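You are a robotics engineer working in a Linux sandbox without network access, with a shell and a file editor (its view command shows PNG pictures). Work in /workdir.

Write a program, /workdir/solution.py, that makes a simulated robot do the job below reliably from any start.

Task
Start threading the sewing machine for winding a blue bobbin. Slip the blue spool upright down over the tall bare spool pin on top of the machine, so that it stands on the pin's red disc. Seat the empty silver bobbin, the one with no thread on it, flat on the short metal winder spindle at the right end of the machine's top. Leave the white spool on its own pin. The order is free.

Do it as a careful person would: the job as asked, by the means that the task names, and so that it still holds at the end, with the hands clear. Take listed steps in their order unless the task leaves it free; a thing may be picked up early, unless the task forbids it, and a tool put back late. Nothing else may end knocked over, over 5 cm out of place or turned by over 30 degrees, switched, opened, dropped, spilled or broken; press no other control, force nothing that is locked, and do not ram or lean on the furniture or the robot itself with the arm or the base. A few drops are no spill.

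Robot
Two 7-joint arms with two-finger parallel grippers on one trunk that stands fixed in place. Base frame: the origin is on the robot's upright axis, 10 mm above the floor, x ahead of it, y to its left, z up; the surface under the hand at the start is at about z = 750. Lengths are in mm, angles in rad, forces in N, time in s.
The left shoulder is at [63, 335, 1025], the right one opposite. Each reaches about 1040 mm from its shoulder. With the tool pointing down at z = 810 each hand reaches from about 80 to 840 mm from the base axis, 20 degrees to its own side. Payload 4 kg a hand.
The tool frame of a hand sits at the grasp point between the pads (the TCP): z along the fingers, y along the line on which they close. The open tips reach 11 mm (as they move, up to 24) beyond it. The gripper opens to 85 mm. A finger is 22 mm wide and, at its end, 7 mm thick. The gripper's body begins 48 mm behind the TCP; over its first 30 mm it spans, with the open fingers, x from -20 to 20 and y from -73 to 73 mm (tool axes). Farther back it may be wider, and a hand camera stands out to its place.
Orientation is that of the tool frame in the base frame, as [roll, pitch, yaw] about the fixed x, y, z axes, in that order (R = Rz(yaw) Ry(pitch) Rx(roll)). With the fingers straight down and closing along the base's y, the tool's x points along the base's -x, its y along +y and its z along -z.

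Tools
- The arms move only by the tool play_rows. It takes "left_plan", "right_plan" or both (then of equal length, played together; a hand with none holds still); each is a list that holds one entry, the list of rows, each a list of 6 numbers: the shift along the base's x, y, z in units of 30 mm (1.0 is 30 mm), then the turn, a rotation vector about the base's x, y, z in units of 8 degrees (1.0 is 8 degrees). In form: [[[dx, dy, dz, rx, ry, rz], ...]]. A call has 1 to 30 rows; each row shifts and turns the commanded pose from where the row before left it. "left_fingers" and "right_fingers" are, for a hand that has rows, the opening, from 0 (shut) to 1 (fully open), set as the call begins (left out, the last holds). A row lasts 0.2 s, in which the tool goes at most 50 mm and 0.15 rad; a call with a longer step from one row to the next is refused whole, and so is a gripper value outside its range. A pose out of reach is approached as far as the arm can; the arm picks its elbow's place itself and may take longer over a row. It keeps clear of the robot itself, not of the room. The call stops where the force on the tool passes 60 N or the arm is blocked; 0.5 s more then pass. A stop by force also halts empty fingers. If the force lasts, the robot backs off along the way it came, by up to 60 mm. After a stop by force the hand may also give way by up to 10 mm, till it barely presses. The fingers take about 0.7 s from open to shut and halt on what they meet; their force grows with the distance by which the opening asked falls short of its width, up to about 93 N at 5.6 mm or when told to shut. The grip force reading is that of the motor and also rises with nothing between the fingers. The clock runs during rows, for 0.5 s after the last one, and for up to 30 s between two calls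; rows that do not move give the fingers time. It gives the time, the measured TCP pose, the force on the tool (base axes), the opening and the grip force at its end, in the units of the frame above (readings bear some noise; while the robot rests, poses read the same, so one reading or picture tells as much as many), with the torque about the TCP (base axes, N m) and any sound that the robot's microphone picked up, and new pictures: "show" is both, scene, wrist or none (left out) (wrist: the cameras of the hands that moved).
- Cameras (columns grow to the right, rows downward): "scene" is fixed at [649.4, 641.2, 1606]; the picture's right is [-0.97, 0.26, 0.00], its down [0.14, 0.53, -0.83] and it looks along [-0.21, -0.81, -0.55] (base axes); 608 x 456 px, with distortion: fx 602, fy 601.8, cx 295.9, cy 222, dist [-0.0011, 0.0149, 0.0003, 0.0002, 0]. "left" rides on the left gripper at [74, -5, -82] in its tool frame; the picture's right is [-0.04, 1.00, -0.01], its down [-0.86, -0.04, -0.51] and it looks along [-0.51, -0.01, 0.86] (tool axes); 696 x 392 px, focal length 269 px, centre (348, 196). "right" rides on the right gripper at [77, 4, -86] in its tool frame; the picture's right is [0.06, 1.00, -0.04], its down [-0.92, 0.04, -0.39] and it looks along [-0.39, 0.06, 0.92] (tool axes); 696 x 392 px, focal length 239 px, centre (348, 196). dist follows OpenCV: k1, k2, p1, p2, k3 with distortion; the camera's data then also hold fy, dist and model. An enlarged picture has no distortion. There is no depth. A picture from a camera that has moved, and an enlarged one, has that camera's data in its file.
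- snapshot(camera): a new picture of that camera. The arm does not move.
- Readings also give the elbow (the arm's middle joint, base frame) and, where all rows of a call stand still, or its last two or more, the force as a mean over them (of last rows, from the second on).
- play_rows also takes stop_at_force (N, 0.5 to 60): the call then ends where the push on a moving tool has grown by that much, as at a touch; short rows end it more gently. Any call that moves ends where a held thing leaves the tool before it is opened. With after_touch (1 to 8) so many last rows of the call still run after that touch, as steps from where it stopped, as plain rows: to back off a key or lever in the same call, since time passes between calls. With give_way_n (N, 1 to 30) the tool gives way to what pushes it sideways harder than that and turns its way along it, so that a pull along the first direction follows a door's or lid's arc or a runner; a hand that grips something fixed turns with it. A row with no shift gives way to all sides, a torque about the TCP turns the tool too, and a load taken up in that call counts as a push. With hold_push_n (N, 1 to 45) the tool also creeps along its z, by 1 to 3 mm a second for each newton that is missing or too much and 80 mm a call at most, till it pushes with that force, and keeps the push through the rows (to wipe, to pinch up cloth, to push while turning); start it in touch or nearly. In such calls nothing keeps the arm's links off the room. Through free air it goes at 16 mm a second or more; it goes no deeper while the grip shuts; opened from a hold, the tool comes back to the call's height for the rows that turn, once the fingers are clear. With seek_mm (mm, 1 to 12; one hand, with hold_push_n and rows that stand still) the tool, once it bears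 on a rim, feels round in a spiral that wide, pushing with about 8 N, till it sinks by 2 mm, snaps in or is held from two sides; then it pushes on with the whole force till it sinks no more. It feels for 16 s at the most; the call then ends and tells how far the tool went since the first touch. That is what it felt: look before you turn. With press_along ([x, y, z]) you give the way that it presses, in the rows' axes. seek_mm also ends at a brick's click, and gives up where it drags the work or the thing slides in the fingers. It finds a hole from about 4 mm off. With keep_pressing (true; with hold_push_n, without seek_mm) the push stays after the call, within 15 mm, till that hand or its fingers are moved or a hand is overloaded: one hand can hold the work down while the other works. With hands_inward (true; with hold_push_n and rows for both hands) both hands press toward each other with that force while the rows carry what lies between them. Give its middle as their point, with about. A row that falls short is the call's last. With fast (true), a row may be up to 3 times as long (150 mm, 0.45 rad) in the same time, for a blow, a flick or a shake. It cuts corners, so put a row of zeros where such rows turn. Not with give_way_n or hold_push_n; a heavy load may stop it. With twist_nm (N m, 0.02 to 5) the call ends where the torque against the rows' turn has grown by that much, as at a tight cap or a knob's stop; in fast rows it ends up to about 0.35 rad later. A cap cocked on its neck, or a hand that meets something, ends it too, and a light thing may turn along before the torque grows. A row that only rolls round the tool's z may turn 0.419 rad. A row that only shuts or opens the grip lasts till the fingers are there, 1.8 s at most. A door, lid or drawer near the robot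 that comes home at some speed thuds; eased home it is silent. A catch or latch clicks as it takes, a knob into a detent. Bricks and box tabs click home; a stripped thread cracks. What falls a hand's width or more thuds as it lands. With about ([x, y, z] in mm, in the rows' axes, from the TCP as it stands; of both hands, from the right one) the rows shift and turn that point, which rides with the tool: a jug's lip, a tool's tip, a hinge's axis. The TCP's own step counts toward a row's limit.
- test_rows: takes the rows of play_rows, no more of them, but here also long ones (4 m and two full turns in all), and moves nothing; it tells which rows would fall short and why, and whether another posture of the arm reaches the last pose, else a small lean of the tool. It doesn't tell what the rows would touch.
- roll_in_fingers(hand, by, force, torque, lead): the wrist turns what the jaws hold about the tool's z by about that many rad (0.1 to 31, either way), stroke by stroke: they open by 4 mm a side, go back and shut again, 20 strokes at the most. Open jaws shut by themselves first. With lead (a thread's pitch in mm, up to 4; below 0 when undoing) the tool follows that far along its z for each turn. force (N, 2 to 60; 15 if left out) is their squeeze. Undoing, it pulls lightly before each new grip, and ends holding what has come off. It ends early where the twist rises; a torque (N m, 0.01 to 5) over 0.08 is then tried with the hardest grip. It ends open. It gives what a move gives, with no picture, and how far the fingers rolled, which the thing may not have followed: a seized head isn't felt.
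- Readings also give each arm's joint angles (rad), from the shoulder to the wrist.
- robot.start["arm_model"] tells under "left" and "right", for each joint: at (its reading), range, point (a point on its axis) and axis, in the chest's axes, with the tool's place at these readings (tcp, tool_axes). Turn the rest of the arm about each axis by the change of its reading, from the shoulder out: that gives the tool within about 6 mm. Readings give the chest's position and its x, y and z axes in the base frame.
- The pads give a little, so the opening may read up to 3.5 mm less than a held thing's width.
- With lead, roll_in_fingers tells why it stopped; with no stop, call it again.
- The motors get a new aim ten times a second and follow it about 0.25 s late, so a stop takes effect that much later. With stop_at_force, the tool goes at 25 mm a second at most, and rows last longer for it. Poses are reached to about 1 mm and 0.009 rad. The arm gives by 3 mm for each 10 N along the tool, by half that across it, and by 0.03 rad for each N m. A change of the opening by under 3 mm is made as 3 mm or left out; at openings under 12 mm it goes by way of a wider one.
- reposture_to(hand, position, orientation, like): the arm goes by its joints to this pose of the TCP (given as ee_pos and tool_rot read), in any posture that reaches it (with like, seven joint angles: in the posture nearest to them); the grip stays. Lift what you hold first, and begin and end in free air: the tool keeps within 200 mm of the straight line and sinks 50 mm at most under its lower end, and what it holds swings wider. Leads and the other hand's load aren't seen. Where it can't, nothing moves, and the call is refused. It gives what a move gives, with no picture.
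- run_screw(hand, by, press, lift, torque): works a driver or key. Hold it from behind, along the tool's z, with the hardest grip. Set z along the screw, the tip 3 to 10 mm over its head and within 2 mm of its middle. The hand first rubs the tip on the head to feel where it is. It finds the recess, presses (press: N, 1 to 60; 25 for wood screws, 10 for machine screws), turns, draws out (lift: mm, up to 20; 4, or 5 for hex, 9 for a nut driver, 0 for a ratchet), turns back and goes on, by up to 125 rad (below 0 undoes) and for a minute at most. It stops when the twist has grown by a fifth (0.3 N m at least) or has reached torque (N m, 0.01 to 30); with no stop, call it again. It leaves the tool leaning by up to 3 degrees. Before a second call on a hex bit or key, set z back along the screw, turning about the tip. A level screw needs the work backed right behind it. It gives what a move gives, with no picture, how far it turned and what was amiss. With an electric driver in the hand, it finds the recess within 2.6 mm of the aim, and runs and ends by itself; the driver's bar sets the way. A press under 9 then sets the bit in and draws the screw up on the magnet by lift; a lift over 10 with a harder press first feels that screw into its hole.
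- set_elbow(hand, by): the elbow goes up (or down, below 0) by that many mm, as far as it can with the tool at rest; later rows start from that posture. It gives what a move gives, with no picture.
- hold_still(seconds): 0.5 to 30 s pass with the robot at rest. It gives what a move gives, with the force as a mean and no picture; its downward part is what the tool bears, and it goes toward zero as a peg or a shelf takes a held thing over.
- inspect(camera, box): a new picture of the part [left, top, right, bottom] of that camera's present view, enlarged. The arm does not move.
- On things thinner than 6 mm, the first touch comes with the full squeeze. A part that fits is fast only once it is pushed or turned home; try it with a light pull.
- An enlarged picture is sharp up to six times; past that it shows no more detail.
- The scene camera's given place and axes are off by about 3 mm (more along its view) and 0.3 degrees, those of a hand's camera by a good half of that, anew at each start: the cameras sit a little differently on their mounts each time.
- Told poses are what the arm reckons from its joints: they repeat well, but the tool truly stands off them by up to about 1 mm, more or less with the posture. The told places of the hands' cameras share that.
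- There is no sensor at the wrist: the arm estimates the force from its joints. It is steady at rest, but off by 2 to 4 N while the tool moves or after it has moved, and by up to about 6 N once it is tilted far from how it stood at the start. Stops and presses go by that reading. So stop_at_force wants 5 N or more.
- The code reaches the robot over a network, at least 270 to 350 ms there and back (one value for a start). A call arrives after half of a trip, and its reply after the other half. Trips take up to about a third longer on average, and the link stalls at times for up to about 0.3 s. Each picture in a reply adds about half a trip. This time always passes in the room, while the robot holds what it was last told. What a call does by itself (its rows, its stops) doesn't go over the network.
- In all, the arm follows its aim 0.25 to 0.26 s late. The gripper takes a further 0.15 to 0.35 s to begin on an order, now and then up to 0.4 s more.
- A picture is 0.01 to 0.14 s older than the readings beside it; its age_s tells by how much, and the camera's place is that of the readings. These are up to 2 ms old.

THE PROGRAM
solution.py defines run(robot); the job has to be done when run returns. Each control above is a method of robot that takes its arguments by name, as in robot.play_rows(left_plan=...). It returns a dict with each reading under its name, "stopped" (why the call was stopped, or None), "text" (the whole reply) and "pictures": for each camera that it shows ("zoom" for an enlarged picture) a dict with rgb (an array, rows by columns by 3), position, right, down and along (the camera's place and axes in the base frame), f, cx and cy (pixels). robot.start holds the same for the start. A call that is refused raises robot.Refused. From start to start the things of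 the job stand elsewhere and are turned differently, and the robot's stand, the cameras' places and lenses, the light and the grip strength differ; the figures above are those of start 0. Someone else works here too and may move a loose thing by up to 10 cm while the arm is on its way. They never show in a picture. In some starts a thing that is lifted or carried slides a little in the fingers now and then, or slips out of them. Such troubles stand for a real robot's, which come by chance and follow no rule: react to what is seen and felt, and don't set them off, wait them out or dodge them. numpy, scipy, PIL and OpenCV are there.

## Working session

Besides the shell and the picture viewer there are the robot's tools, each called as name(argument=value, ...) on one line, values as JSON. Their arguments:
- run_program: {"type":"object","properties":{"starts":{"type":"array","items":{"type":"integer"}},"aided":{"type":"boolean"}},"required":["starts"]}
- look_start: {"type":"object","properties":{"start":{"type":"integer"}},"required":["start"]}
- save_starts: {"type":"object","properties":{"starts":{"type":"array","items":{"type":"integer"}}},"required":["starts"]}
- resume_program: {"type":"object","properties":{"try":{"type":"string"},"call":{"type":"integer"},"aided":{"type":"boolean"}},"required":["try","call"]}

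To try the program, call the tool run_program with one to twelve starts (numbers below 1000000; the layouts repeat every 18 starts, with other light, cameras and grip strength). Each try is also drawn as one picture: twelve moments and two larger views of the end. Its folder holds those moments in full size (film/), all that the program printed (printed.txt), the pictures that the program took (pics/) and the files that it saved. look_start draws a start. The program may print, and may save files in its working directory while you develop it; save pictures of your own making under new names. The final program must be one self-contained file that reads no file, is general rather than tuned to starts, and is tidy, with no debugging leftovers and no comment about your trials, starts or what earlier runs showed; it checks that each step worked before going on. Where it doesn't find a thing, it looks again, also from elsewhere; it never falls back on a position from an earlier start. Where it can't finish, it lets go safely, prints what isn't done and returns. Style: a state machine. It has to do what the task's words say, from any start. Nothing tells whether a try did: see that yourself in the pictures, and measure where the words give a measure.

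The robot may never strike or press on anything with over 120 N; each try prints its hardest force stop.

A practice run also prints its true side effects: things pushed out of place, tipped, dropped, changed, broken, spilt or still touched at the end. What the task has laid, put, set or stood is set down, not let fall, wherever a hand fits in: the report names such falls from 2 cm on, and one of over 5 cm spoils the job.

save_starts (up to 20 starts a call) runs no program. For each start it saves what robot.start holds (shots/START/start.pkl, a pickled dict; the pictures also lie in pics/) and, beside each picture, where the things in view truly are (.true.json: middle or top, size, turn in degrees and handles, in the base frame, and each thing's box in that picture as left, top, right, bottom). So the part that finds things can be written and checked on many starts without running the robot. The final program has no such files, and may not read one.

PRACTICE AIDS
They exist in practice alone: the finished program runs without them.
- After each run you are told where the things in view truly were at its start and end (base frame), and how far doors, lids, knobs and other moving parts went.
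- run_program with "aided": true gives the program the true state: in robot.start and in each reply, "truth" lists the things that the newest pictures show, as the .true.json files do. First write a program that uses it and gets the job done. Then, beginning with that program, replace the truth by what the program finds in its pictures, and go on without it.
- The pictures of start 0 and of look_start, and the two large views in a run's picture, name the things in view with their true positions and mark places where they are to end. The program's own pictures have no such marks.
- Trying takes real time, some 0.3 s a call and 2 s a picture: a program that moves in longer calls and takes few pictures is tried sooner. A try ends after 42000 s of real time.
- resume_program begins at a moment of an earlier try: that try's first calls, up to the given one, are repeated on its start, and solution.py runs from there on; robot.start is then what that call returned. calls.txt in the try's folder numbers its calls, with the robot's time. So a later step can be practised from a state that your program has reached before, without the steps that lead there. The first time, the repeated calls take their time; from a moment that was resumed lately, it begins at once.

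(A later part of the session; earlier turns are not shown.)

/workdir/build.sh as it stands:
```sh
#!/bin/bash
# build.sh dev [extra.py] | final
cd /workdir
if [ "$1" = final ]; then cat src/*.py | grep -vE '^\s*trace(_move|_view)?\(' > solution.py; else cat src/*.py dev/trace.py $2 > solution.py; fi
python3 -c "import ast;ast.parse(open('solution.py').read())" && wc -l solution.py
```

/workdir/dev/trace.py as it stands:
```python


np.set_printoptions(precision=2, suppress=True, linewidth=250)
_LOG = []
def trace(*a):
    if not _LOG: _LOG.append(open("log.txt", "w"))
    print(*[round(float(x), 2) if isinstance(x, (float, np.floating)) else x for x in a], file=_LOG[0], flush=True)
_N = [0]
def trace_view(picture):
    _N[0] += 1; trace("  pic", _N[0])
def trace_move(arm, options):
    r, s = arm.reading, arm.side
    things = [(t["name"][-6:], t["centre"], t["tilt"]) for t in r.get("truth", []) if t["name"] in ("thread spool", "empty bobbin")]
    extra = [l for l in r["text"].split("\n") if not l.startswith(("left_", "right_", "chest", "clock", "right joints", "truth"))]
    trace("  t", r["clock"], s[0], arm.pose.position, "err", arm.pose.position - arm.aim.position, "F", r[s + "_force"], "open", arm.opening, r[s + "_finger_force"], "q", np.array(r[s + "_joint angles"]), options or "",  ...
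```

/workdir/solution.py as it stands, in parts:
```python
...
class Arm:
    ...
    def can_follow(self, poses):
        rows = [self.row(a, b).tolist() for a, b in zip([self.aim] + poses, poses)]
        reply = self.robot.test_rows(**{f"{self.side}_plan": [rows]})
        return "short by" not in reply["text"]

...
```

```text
carry: stopped in row 5 (right hand): the held thing left the tool; the commanded pose is now the measured one
The blue spool is seated.
The empty bobbin is seated.

start 50: the program ran to its end; ended at 206 s after 130 calls; force stops 0; side effects: none; picture: runs/022_start50/film.png
truly, at the start (base frame, mm): thread spool middle [452.0, -43.0, 776.0], turned -94.0 degrees; right spool pin top [712.0, 21.0, 1044.0], turned -94.0 degrees; empty bobbin middle [310.0, -44.0, 758.0], turned -76.0 degrees; bobbin winder top [673.0, -42.0, 1046.0], turned -94.0 degrees; thread tension dial middle [657.0, 160.0, 1015.0], turned to -0.0 degrees (shut -90.0, open 90.0); take-up lever middle [684.0, 212.0, 1038.0], slid to 0.0 (shut -1.0, open 51.0); speed slider middle [653.0, 97.0, 987.0], slid to 20.0 (shut 0.0, open 40.0); spool thread middle [692.0, 163.0, 1028.0]; bobbin winder spindle middle [673.0, -42.0, 1048.0], turned to 0.0 degrees (shut 0.0, open 360.0); bobbin winder switch middle [675.0, -14.0, 1051.0], slid to 0.0 (shut 0.0, open 10.0); thread spool middle [715.0, 67.0, 1068.0], turned -94.0 degrees; handwheel middle [683.0, -94.0, 987.0], turned to 0.0 degrees (shut 0.0, open 360.0); stitch pattern dial middle [617.0, -18.0, 937.0], turned to -60.0 degrees (shut -60.0, open 60.0)
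truly, at the end (base frame, mm): thread spool middle [711.0, 22.0, 1068.0], turned -149.0 degrees; right spool pin top [712.0, 21.0, 1044.0], turned -94.0 degrees; empty bobbin middle [673.0, -42.0, 1052.0], turned -100.0 degrees; bobbin winder top [673.0, -42.0, 1046.0], turned -94.0 degrees; bobbin winder spindle middle [673.0, -42.0, 1048.0], turned to -0.4 degrees (shut 0.0, open 360.0); bobbin winder switch middle [675.0, -14.0, 1051.0], slid to 0.0 (shut 0.0, open 10.0); handwheel middle [683.0, -94.0, 987.0], turned to 0.0 degrees (shut 0.0, open 360.0); stitch pattern dial middle [617.0, -18.0, 937.0], turned to -60.0 degrees (shut -60.0, open 60.0); thread spool middle [715.0, 67.0, 1068.0], turned -94.0 degrees; stitch length dial middle [617.0, -18.0, 873.0], turned to -50.0 degrees (shut -100.0, open 100.0); speed slider middle [653.0, 97.0, 987.0], slid to 20.0 (shut 0.0, open 40.0); sewing machine power switch middle [652.0, -83.0, 837.0], slid to 10.0 (shut 0.0, open 10.0); thread tension dial middle [657.0, 160.0, 1015.0], turned to -0.0 degrees (shut -90.0, open 90.0); spool thread middle [692.0, 163.0, 1028.0]; sewing machine middle [699.0, 97.0, 925.0], turned -94.0 degrees; take-up lever middle [684.0, 212.0, 1038.0], slid to 0.0 (shut -1.0, open 51.0)
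truly, parts that move: thread tension dial turns from -90 (shut) to 90 (open) degrees: -0 at the start, -0 to -0 on the way, -0 at the end; take-up lever slides from -1 (shut) to 51 (open) mm: 0 at the start, 0 to 0 on the way, 0 at the end; speed slider slides from 0 (shut) to 40 (open) mm: 20 at the start, 20 to 20 on the way, 20 at the end; bobbin winder spindle turns from 0 (shut) to 360 (open) degrees: 0 at the start, -0.6 to 0 on the way, -0.4 at the end; bobbin winder switch slides from 0 (shut) to 10 (open) mm: 0 at the start, 0 to 0 on the way, 0 at the end; handwheel turns from 0 (shut) to 360 (open) degrees: 0 at the start, 0 to 0 on the way, 0 at the end; stitch pattern dial turns from -60 (shut) to 60 (open) degrees: -60 at the start, -60 to -60 on the way, -60 at the end; stitch length dial turns from -100 (shut) to 100 (open) degrees: -50 at the start, -50 to -50 on the way, -50 at the end
The blue spool is seated.
The empty bobbin is seated.

start 51: the program ran to its end; ended at 364 s after 209 calls; force stops 0; side effects: none; picture: runs/022_start51/film.png
truly, at the start (base frame, mm): thread spool middle [467.0, -59.0, 792.0], turned -88.0 degrees; right spool pin top [718.0, 32.0, 1060.0], turned -88.0 degrees; empty bobbin middle [505.0, -98.0, 774.0], turned 4.0 degrees; bobbin winder top [686.0, -35.0, 1062.0], turned -88.0 degrees; thread tension dial middle [649.0, 164.0, 1031.0], turned to -0.0 degrees (shut -90.0, open 90.0); take-up lever middle [671.0, 218.0, 1054.0], slid to 0.0 (shut -1.0, open 51.0); speed slider middle [652.0, 101.0, 1003.0], slid to 20.0 (shut 0.0, open 40.0); thread spool middle [717.0, 78.0, 1084.0], turned -88.0 degrees; bobbin winder switch middle [686.0, -7.0, 1066.0], slid to 0.0 (shut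 0.0, open 10.0); spool thread middle [720.0, 107.0, 1063.0]; bobbin winder spindle middle [686.0, -35.0, 1063.0], turned to 0.0 degrees (shut 0.0, open 360.0); stitch pattern dial middle [629.0, -18.0, 953.0], turned to -60.0 degrees (shut -60.0, open 60.0)
truly, at the end (base frame, mm): thread spool middle [718.0, 33.0, 1084.0], turned -129.0 degrees; right spool pin top [718.0, 32.0, 1060.0], turned -88.0 degrees; empty bobbin middle [686.0, -35.0, 1068.0], turned -22.0 degrees; bobbin winder top [686.0, -35.0, 1062.0], turned -88.0 degrees; bobbin winder spindle middle [686.0, -35.0, 1063.0], turned to -0.2 degrees (shut 0.0, open 360.0); bobbin winder switch middle [686.0, -7.0, 1066.0], slid to 0.0 (shut 0.0, open 10.0); handwheel middle [702.0, -86.0, 1003.0], turned to 0.0 degrees (shut 0.0, open 360.0); stitch pattern dial middle [629.0, -18.0, 953.0], turned to -60.0 degrees (shut -60.0, open 60.0); thread spool middle [717.0, 78.0, 1084.0], turned -88.0 degrees; stitch length dial middle [629.0, -18.0, 889.0], turned to -50.0 degrees (shut -100.0, open 100.0); speed slider middle [652.0, 101.0, 1003.0], slid to 20.0 (shut 0.0, open 40.0); spool thread middle [720.0, 107.0, 1063.0]; sewing machine power switch middle [671.0, -79.0, 853.0], slid to 10.0 (shut 0.0, open 10.0); thread tension dial middle [649.0, 164.0, 1031.0], turned to -0.0 degrees (shut -90.0, open 90.0); sewing machine middle [697.0, 106.0, 941.0], turned -88.0 degrees; take-up lever middle [671.0, 218.0, 1054.0], slid to 0.0 (shut -1.0, open 51.0)
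truly, parts that move: thread tension dial turns from -90 (shut) to 90 (open) degrees: -0 at the start, -0 to -0 on the way, -0 at the end; take-up lever slides from -1 (shut) to 51 (open) mm: 0 at the start, 0 to 0 on the way, 0 at the end; speed slider slides from 0 (shut) to 40 (open) mm: 20 at the start, 20 to 20 on the way, 20 at the end; bobbin winder switch slides from 0 (shut) to 10 (open) mm: 0 at the start, 0 to 0 on the way, 0 at the end; bobbin winder spindle turns from 0 (shut) to 360 (open) degrees: 0 at the start, -0.7 to 0.2 on the way, -0.2 at the end; stitch pattern dial turns from -60 (shut) to 60 (open) degrees: -60 at the start, -60 to -60 on the way, -60 at the end; handwheel turns from 0 (shut) to 360 (open) degrees: 0 at the start, 0 to 0 on the way, 0 at the end; stitch length dial turns from -100 (shut) to 100 (open) degrees: -50 at the start, -50 to -50 on the way, -50 at the end
approach: the blue spool is no longer where it was seen
The blue spool is seated.
The empty bobbin is seated.

start 52: the program ran to its end; ended at 203 s after 127 calls; force stops 0; side effects: none; picture: runs/022_start52/film.png
truly, at the start (base frame, mm): thread spool middle [411.0, -78.0, 774.0], turned -90.0 degrees; right spool pin top [666.0, 4.0, 1042.0], turned -90.0 degrees; empty bobbin middle [422.0, -157.0, 756.0], turned 154.0 degrees; bobbin winder top [632.0, -61.0, 1044.0], turned -90.0 degrees; thread tension dial middle [601.0, 139.0, 1013.0], turned to -0.0 degrees (shut -90.0, open 90.0); take-up lever middle [624.0, 192.0, 1036.0], slid to 0.0 (shut -1.0, open 51.0); speed slider middle [602.0, 76.0, 985.0], slid to 20.0 (shut 0.0, open 40.0); thread spool middle [666.0, 50.0, 1066.0], turned -90.0 degrees; bobbin winder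 switch middle [632.0, -33.0, 1049.0], slid to 0.0 (shut 0.0, open 10.0); bobbin winder spindle middle [632.0, -61.0, 1046.0], turned to 0.0 degrees (shut 0.0, open 360.0); stitch pattern dial middle [575.0, -42.0, 935.0], turned to -60.0 degrees (shut -60.0, open 60.0); handwheel middle [645.0, -112.0, 985.0], turned to 0.0 degrees (shut 0.0, open 360.0)
truly, at the end (base frame, mm): thread spool middle [667.0, 5.0, 1066.0], turned -133.0 degrees; right spool pin top [666.0, 4.0, 1042.0], turned -90.0 degrees; empty bobbin middle [632.0, -61.0, 1050.0], turned 130.0 degrees; bobbin winder top [632.0, -61.0, 1044.0], turned -90.0 degrees; bobbin winder spindle middle [632.0, -61.0, 1046.0], turned to -0.3 degrees (shut 0.0, open 360.0); bobbin winder switch middle [632.0, -33.0, 1049.0], slid to 0.0 (shut 0.0, open 10.0); handwheel middle [645.0, -112.0, 985.0], turned to 0.0 degrees (shut 0.0, open 360.0); stitch pattern dial middle [575.0, -42.0, 935.0], turned to -60.0 degrees (shut -60.0, open 60.0); thread spool middle [666.0, 50.0, 1066.0], turned -90.0 degrees; stitch length dial middle [575.0, -42.0, 871.0], turned to -50.0 degrees (shut -100.0, open 100.0); speed slider middle [602.0, 76.0, 985.0], slid to 20.0 (shut 0.0, open 40.0); sewing machine power switch middle [614.0, -104.0, 835.0], slid to 10.0 (shut 0.0, open 10.0); thread tension dial middle [601.0, 139.0, 1013.0], turned to -0.0 degrees (shut -90.0, open 90.0); sewing machine middle [647.0, 79.0, 923.0], turned -90.0 degrees; spool thread middle [663.0, 145.0, 1026.0]; take-up lever middle [624.0, 192.0, 1036.0], slid to 0.0 (shut -1.0, open 51.0)
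truly, parts that move: thread tension dial turns from -90 (shut) to 90 (open) degrees: -0 at the start, -0 to -0 on the way, -0 at the end; take-up lever slides from -1 (shut) to 51 (open) mm: 0 at the start, 0 to 0 on the way, 0 at the end; speed slider slides from 0 (shut) to 40 (open) mm: 20 at the start, 20 to 20 on the way, 20 at the end; bobbin winder switch slides from 0 (shut) to 10 (open) mm: 0 at the start, 0 to 0 on the way, 0 at the end; bobbin winder spindle turns from 0 (shut) to 360 (open) degrees: 0 at the start, -0.3 to 0 on the way, -0.3 at the end; stitch pattern dial turns from -60 (shut) to 60 (open) degrees: -60 at the start, -60 to -60 on the way, -60 at the end; handwheel turns from 0 (shut) to 360 (open) degrees: 0 at the start, 0 to 0 on the way, 0 at the end; stitch length dial turns from -100 (shut) to 100 (open) degrees: -50 at the start, -50 to -50 on the way, -50 at the end
The blue spool is seated.
The empty bobbin is seated.

start 53: the program ran to its end; ended at 214 s after 132 calls; force stops 0; side effects: none; picture: runs/022_start53/film.png
truly, at the start (base frame, mm): thread spool middle [457.0, -43.0, 777.0], turned -91.0 degrees; right spool pin top [712.0, 37.0, 1045.0], turned -91.0 degrees; empty bobbin middle [343.0, -113.0, 759.0], turned -71.0 degrees; bobbin winder top [677.0, -28.0, 1047.0], turned -91.0 degrees; thread tension dial middle [648.0, 172.0, 1016.0], turned to -0.0 degrees (shut -90.0, open 90.0); bobbin winder switch middle [678.0, 0.0, 1051.0], slid to 0.0 (shut 0.0, open 10.0); speed slider middle [649.0, 109.0, 988.0], slid to 20.0 (shut 0.0, open 40.0); bobbin winder spindle middle [677.0, -28.0, 1048.0], turned to 0.0 degrees (shut 0.0, open 360.0); thread spool middle [713.0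, 83.0, 1069.0], turned -91.0 degrees; take-up lever middle [672.0, 226.0, 1039.0], slid to 0.0 (shut -1.0, open 51.0); spool thread middle [683.0, 183.0, 1029.0]; stitch pattern dial middle [620.0, -8.0, 938.0], turned to -60.0 degrees (shut -60.0, open 60.0)
truly, at the end (base frame, mm): thread spool middle [712.0, 37.0, 1069.0], turned -133.0 degrees; right spool pin top [712.0, 37.0, 1045.0], turned -91.0 degrees; empty bobbin middle [677.0, -29.0, 1053.0], turned -96.0 degrees; bobbin winder top [677.0, -28.0, 1047.0], turned -91.0 degrees; bobbin winder spindle middle [677.0, -28.0, 1048.0], turned to -0.0 degrees (shut 0.0, open 360.0); bobbin winder switch middle [678.0, 0.0, 1051.0], slid to 0.0 (shut 0.0, open 10.0); handwheel middle [691.0, -79.0, 988.0], turned to 0.0 degrees (shut 0.0, open 360.0); stitch pattern dial middle [620.0, -8.0, 938.0], turned to -60.0 degrees (shut -60.0, open 60.0); stitch length dial middle [620.0, -8.0, 874.0], turned to -50.0 degrees (shut -100.0, open 100.0); thread spool middle [713.0, 83.0, 1069.0], turned -91.0 degrees; speed slider middle [649.0, 109.0, 988.0], slid to 20.0 (shut 0.0, open 40.0); sewing machine power switch middle [660.0, -71.0, 838.0], slid to 10.0 (shut 0.0, open 10.0); thread tension dial middle [648.0, 172.0, 1016.0], turned to -0.0 degrees (shut -90.0, open 90.0); sewing machine middle [694.0, 112.0, 926.0], turned -91.0 degrees; spool thread middle [683.0, 183.0, 1029.0]; take-up lever middle [672.0, 226.0, 1039.0], slid to 0.0 (shut -1.0, open 51.0)
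truly, parts that move: thread tension dial turns from -90 (shut) to 90 (open) degrees: -0 at the start, -0 to -0 on the way, -0 at the end; bobbin winder switch slides from 0 (shut) to 10 (open) mm: 0 at the start, 0 to 0 on the way, 0 at the end; speed slider slides from 0 (shut) to 40 (open) mm: 20 at the start, 20 to 20 on the way, 20 at the end; bobbin winder spindle turns from 0 (shut) to 360 (open) degrees: 0 at the start, 0 to 0 on the way, -0 at the end; take-up lever slides from -1 (shut) to 51 (open) mm: 0 at the start, 0 to 0 on the way, 0 at the end; stitch pattern dial turns from -60 (shut) to 60 (open) degrees: -60 at the start, -60 to -60 on the way, -60 at the end; handwheel turns from 0 (shut) to 360 (open) degrees: 0 at the start, 0 to 0 on the way, 0 at the end; stitch length dial turns from -100 (shut) to 100 (open) degrees: -50 at the start, -50 to -50 on the way, -50 at the end
The blue spool is seated.
The empty bobbin is seated.

start 54: the program ran to its end; ended at 222 s after 140 calls; force stops 0; side effects: none; picture: runs/022_start54/film.png
truly, at the start (base frame, mm): thread spool middle [433.0, -71.0, 774.0], turned -89.0 degrees; right spool pin top [686.0, 15.0, 1042.0], turned -89.0 degrees; empty bobbin middle [333.0, -164.0, 756.0], turned -82.0 degrees; bobbin winder top [653.0, -51.0, 1044.0], turned -89.0 degrees; thread tension dial middle [619.0, 149.0, 1013.0], turned to -0.0 degrees (shut -90.0, open 90.0); take-up lever middle [642.0, 203.0, 1036.0], slid to 0.0 (shut -1.0, open 51.0); speed slider middle [621.0, 86.0, 985.0], slid to 20.0 (shut 0.0, open 40.0); thread spool middle [686.0, 61.0, 1066.0], turned -89.0 degrees; bobbin winder switch middle [653.0, -23.0, 1049.0], slid to 0.0 (shut 0.0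, open 10.0); bobbin winder spindle middle [653.0, -51.0, 1046.0], turned to 0.0 degrees (shut 0.0, open 360.0); stitch pattern dial middle [596.0, -33.0, 935.0], turned to -60.0 degrees (shut -60.0, open 60.0)
truly, at the end (base frame, mm): thread spool middle [686.0, 16.0, 1066.0], turned -132.0 degrees; right spool pin top [686.0, 15.0, 1042.0], turned -89.0 degrees; empty bobbin middle [653.0, -51.0, 1050.0], turned -127.0 degrees; bobbin winder top [653.0, -51.0, 1044.0], turned -89.0 degrees; bobbin winder spindle middle [653.0, -51.0, 1046.0], turned to -4.2 degrees (shut 0.0, open 360.0); bobbin winder switch middle [653.0, -23.0, 1049.0], slid to 0.0 (shut 0.0, open 10.0); handwheel middle [667.0, -102.0, 985.0], turned to 0.0 degrees (shut 0.0, open 360.0); stitch pattern dial middle [596.0, -33.0, 935.0], turned to -60.0 degrees (shut -60.0, open 60.0); stitch length dial middle [596.0, -33.0, 871.0], turned to -50.0 degrees (shut -100.0, open 100.0); thread spool middle [686.0, 61.0, 1066.0], turned -89.0 degrees; speed slider middle [621.0, 86.0, 985.0], slid to 20.0 (shut 0.0, open 40.0); sewing machine power switch middle [636.0, -94.0, 835.0], slid to 10.0 (shut 0.0, open 10.0); thread tension dial middle [619.0, 149.0, 1013.0], turned to -0.0 degrees (shut -90.0, open 90.0); sewing machine middle [666.0, 90.0, 923.0], turned -89.0 degrees; take-up lever middle [642.0, 203.0, 1036.0], slid to 0.0 (shut -1.0, open 51.0)
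truly, parts that move: thread tension dial turns from -90 (shut) to 90 (open) degrees: -0 at the start, -0 to -0 on the way, -0 at the end; take-up lever slides from -1 (shut) to 51 (open) mm: 0 at the start, 0 to 0 on the way, 0 at the end; speed slider slides from 0 (shut) to 40 (open) mm: 20 at the start, 20 to 20 on the way, 20 at the end; bobbin winder switch slides from 0 (shut) to 10 (open) mm: 0 at the start, 0 to 0 on the way, 0 at the end; bobbin winder spindle turns from 0 (shut) to 360 (open) degrees: 0 at the start, -4.2 to 0.8 on the way, -4.2 at the end; stitch pattern dial turns from -60 (shut) to 60 (open) degrees: -60 at the start, -60 to -60 on the way, -60 at the end; handwheel turns from 0 (shut) to 360 (open) degrees: 0 at the start, 0 to 0 on the way, 0 at the end; stitch length dial turns from -100 (shut) to 100 (open) degrees: -50 at the start, -50 to -50 on the way, -50 at the end
seat: the empty bobbin has shifted in the fingers
The blue spool is seated.
The empty bobbin is seated.
```

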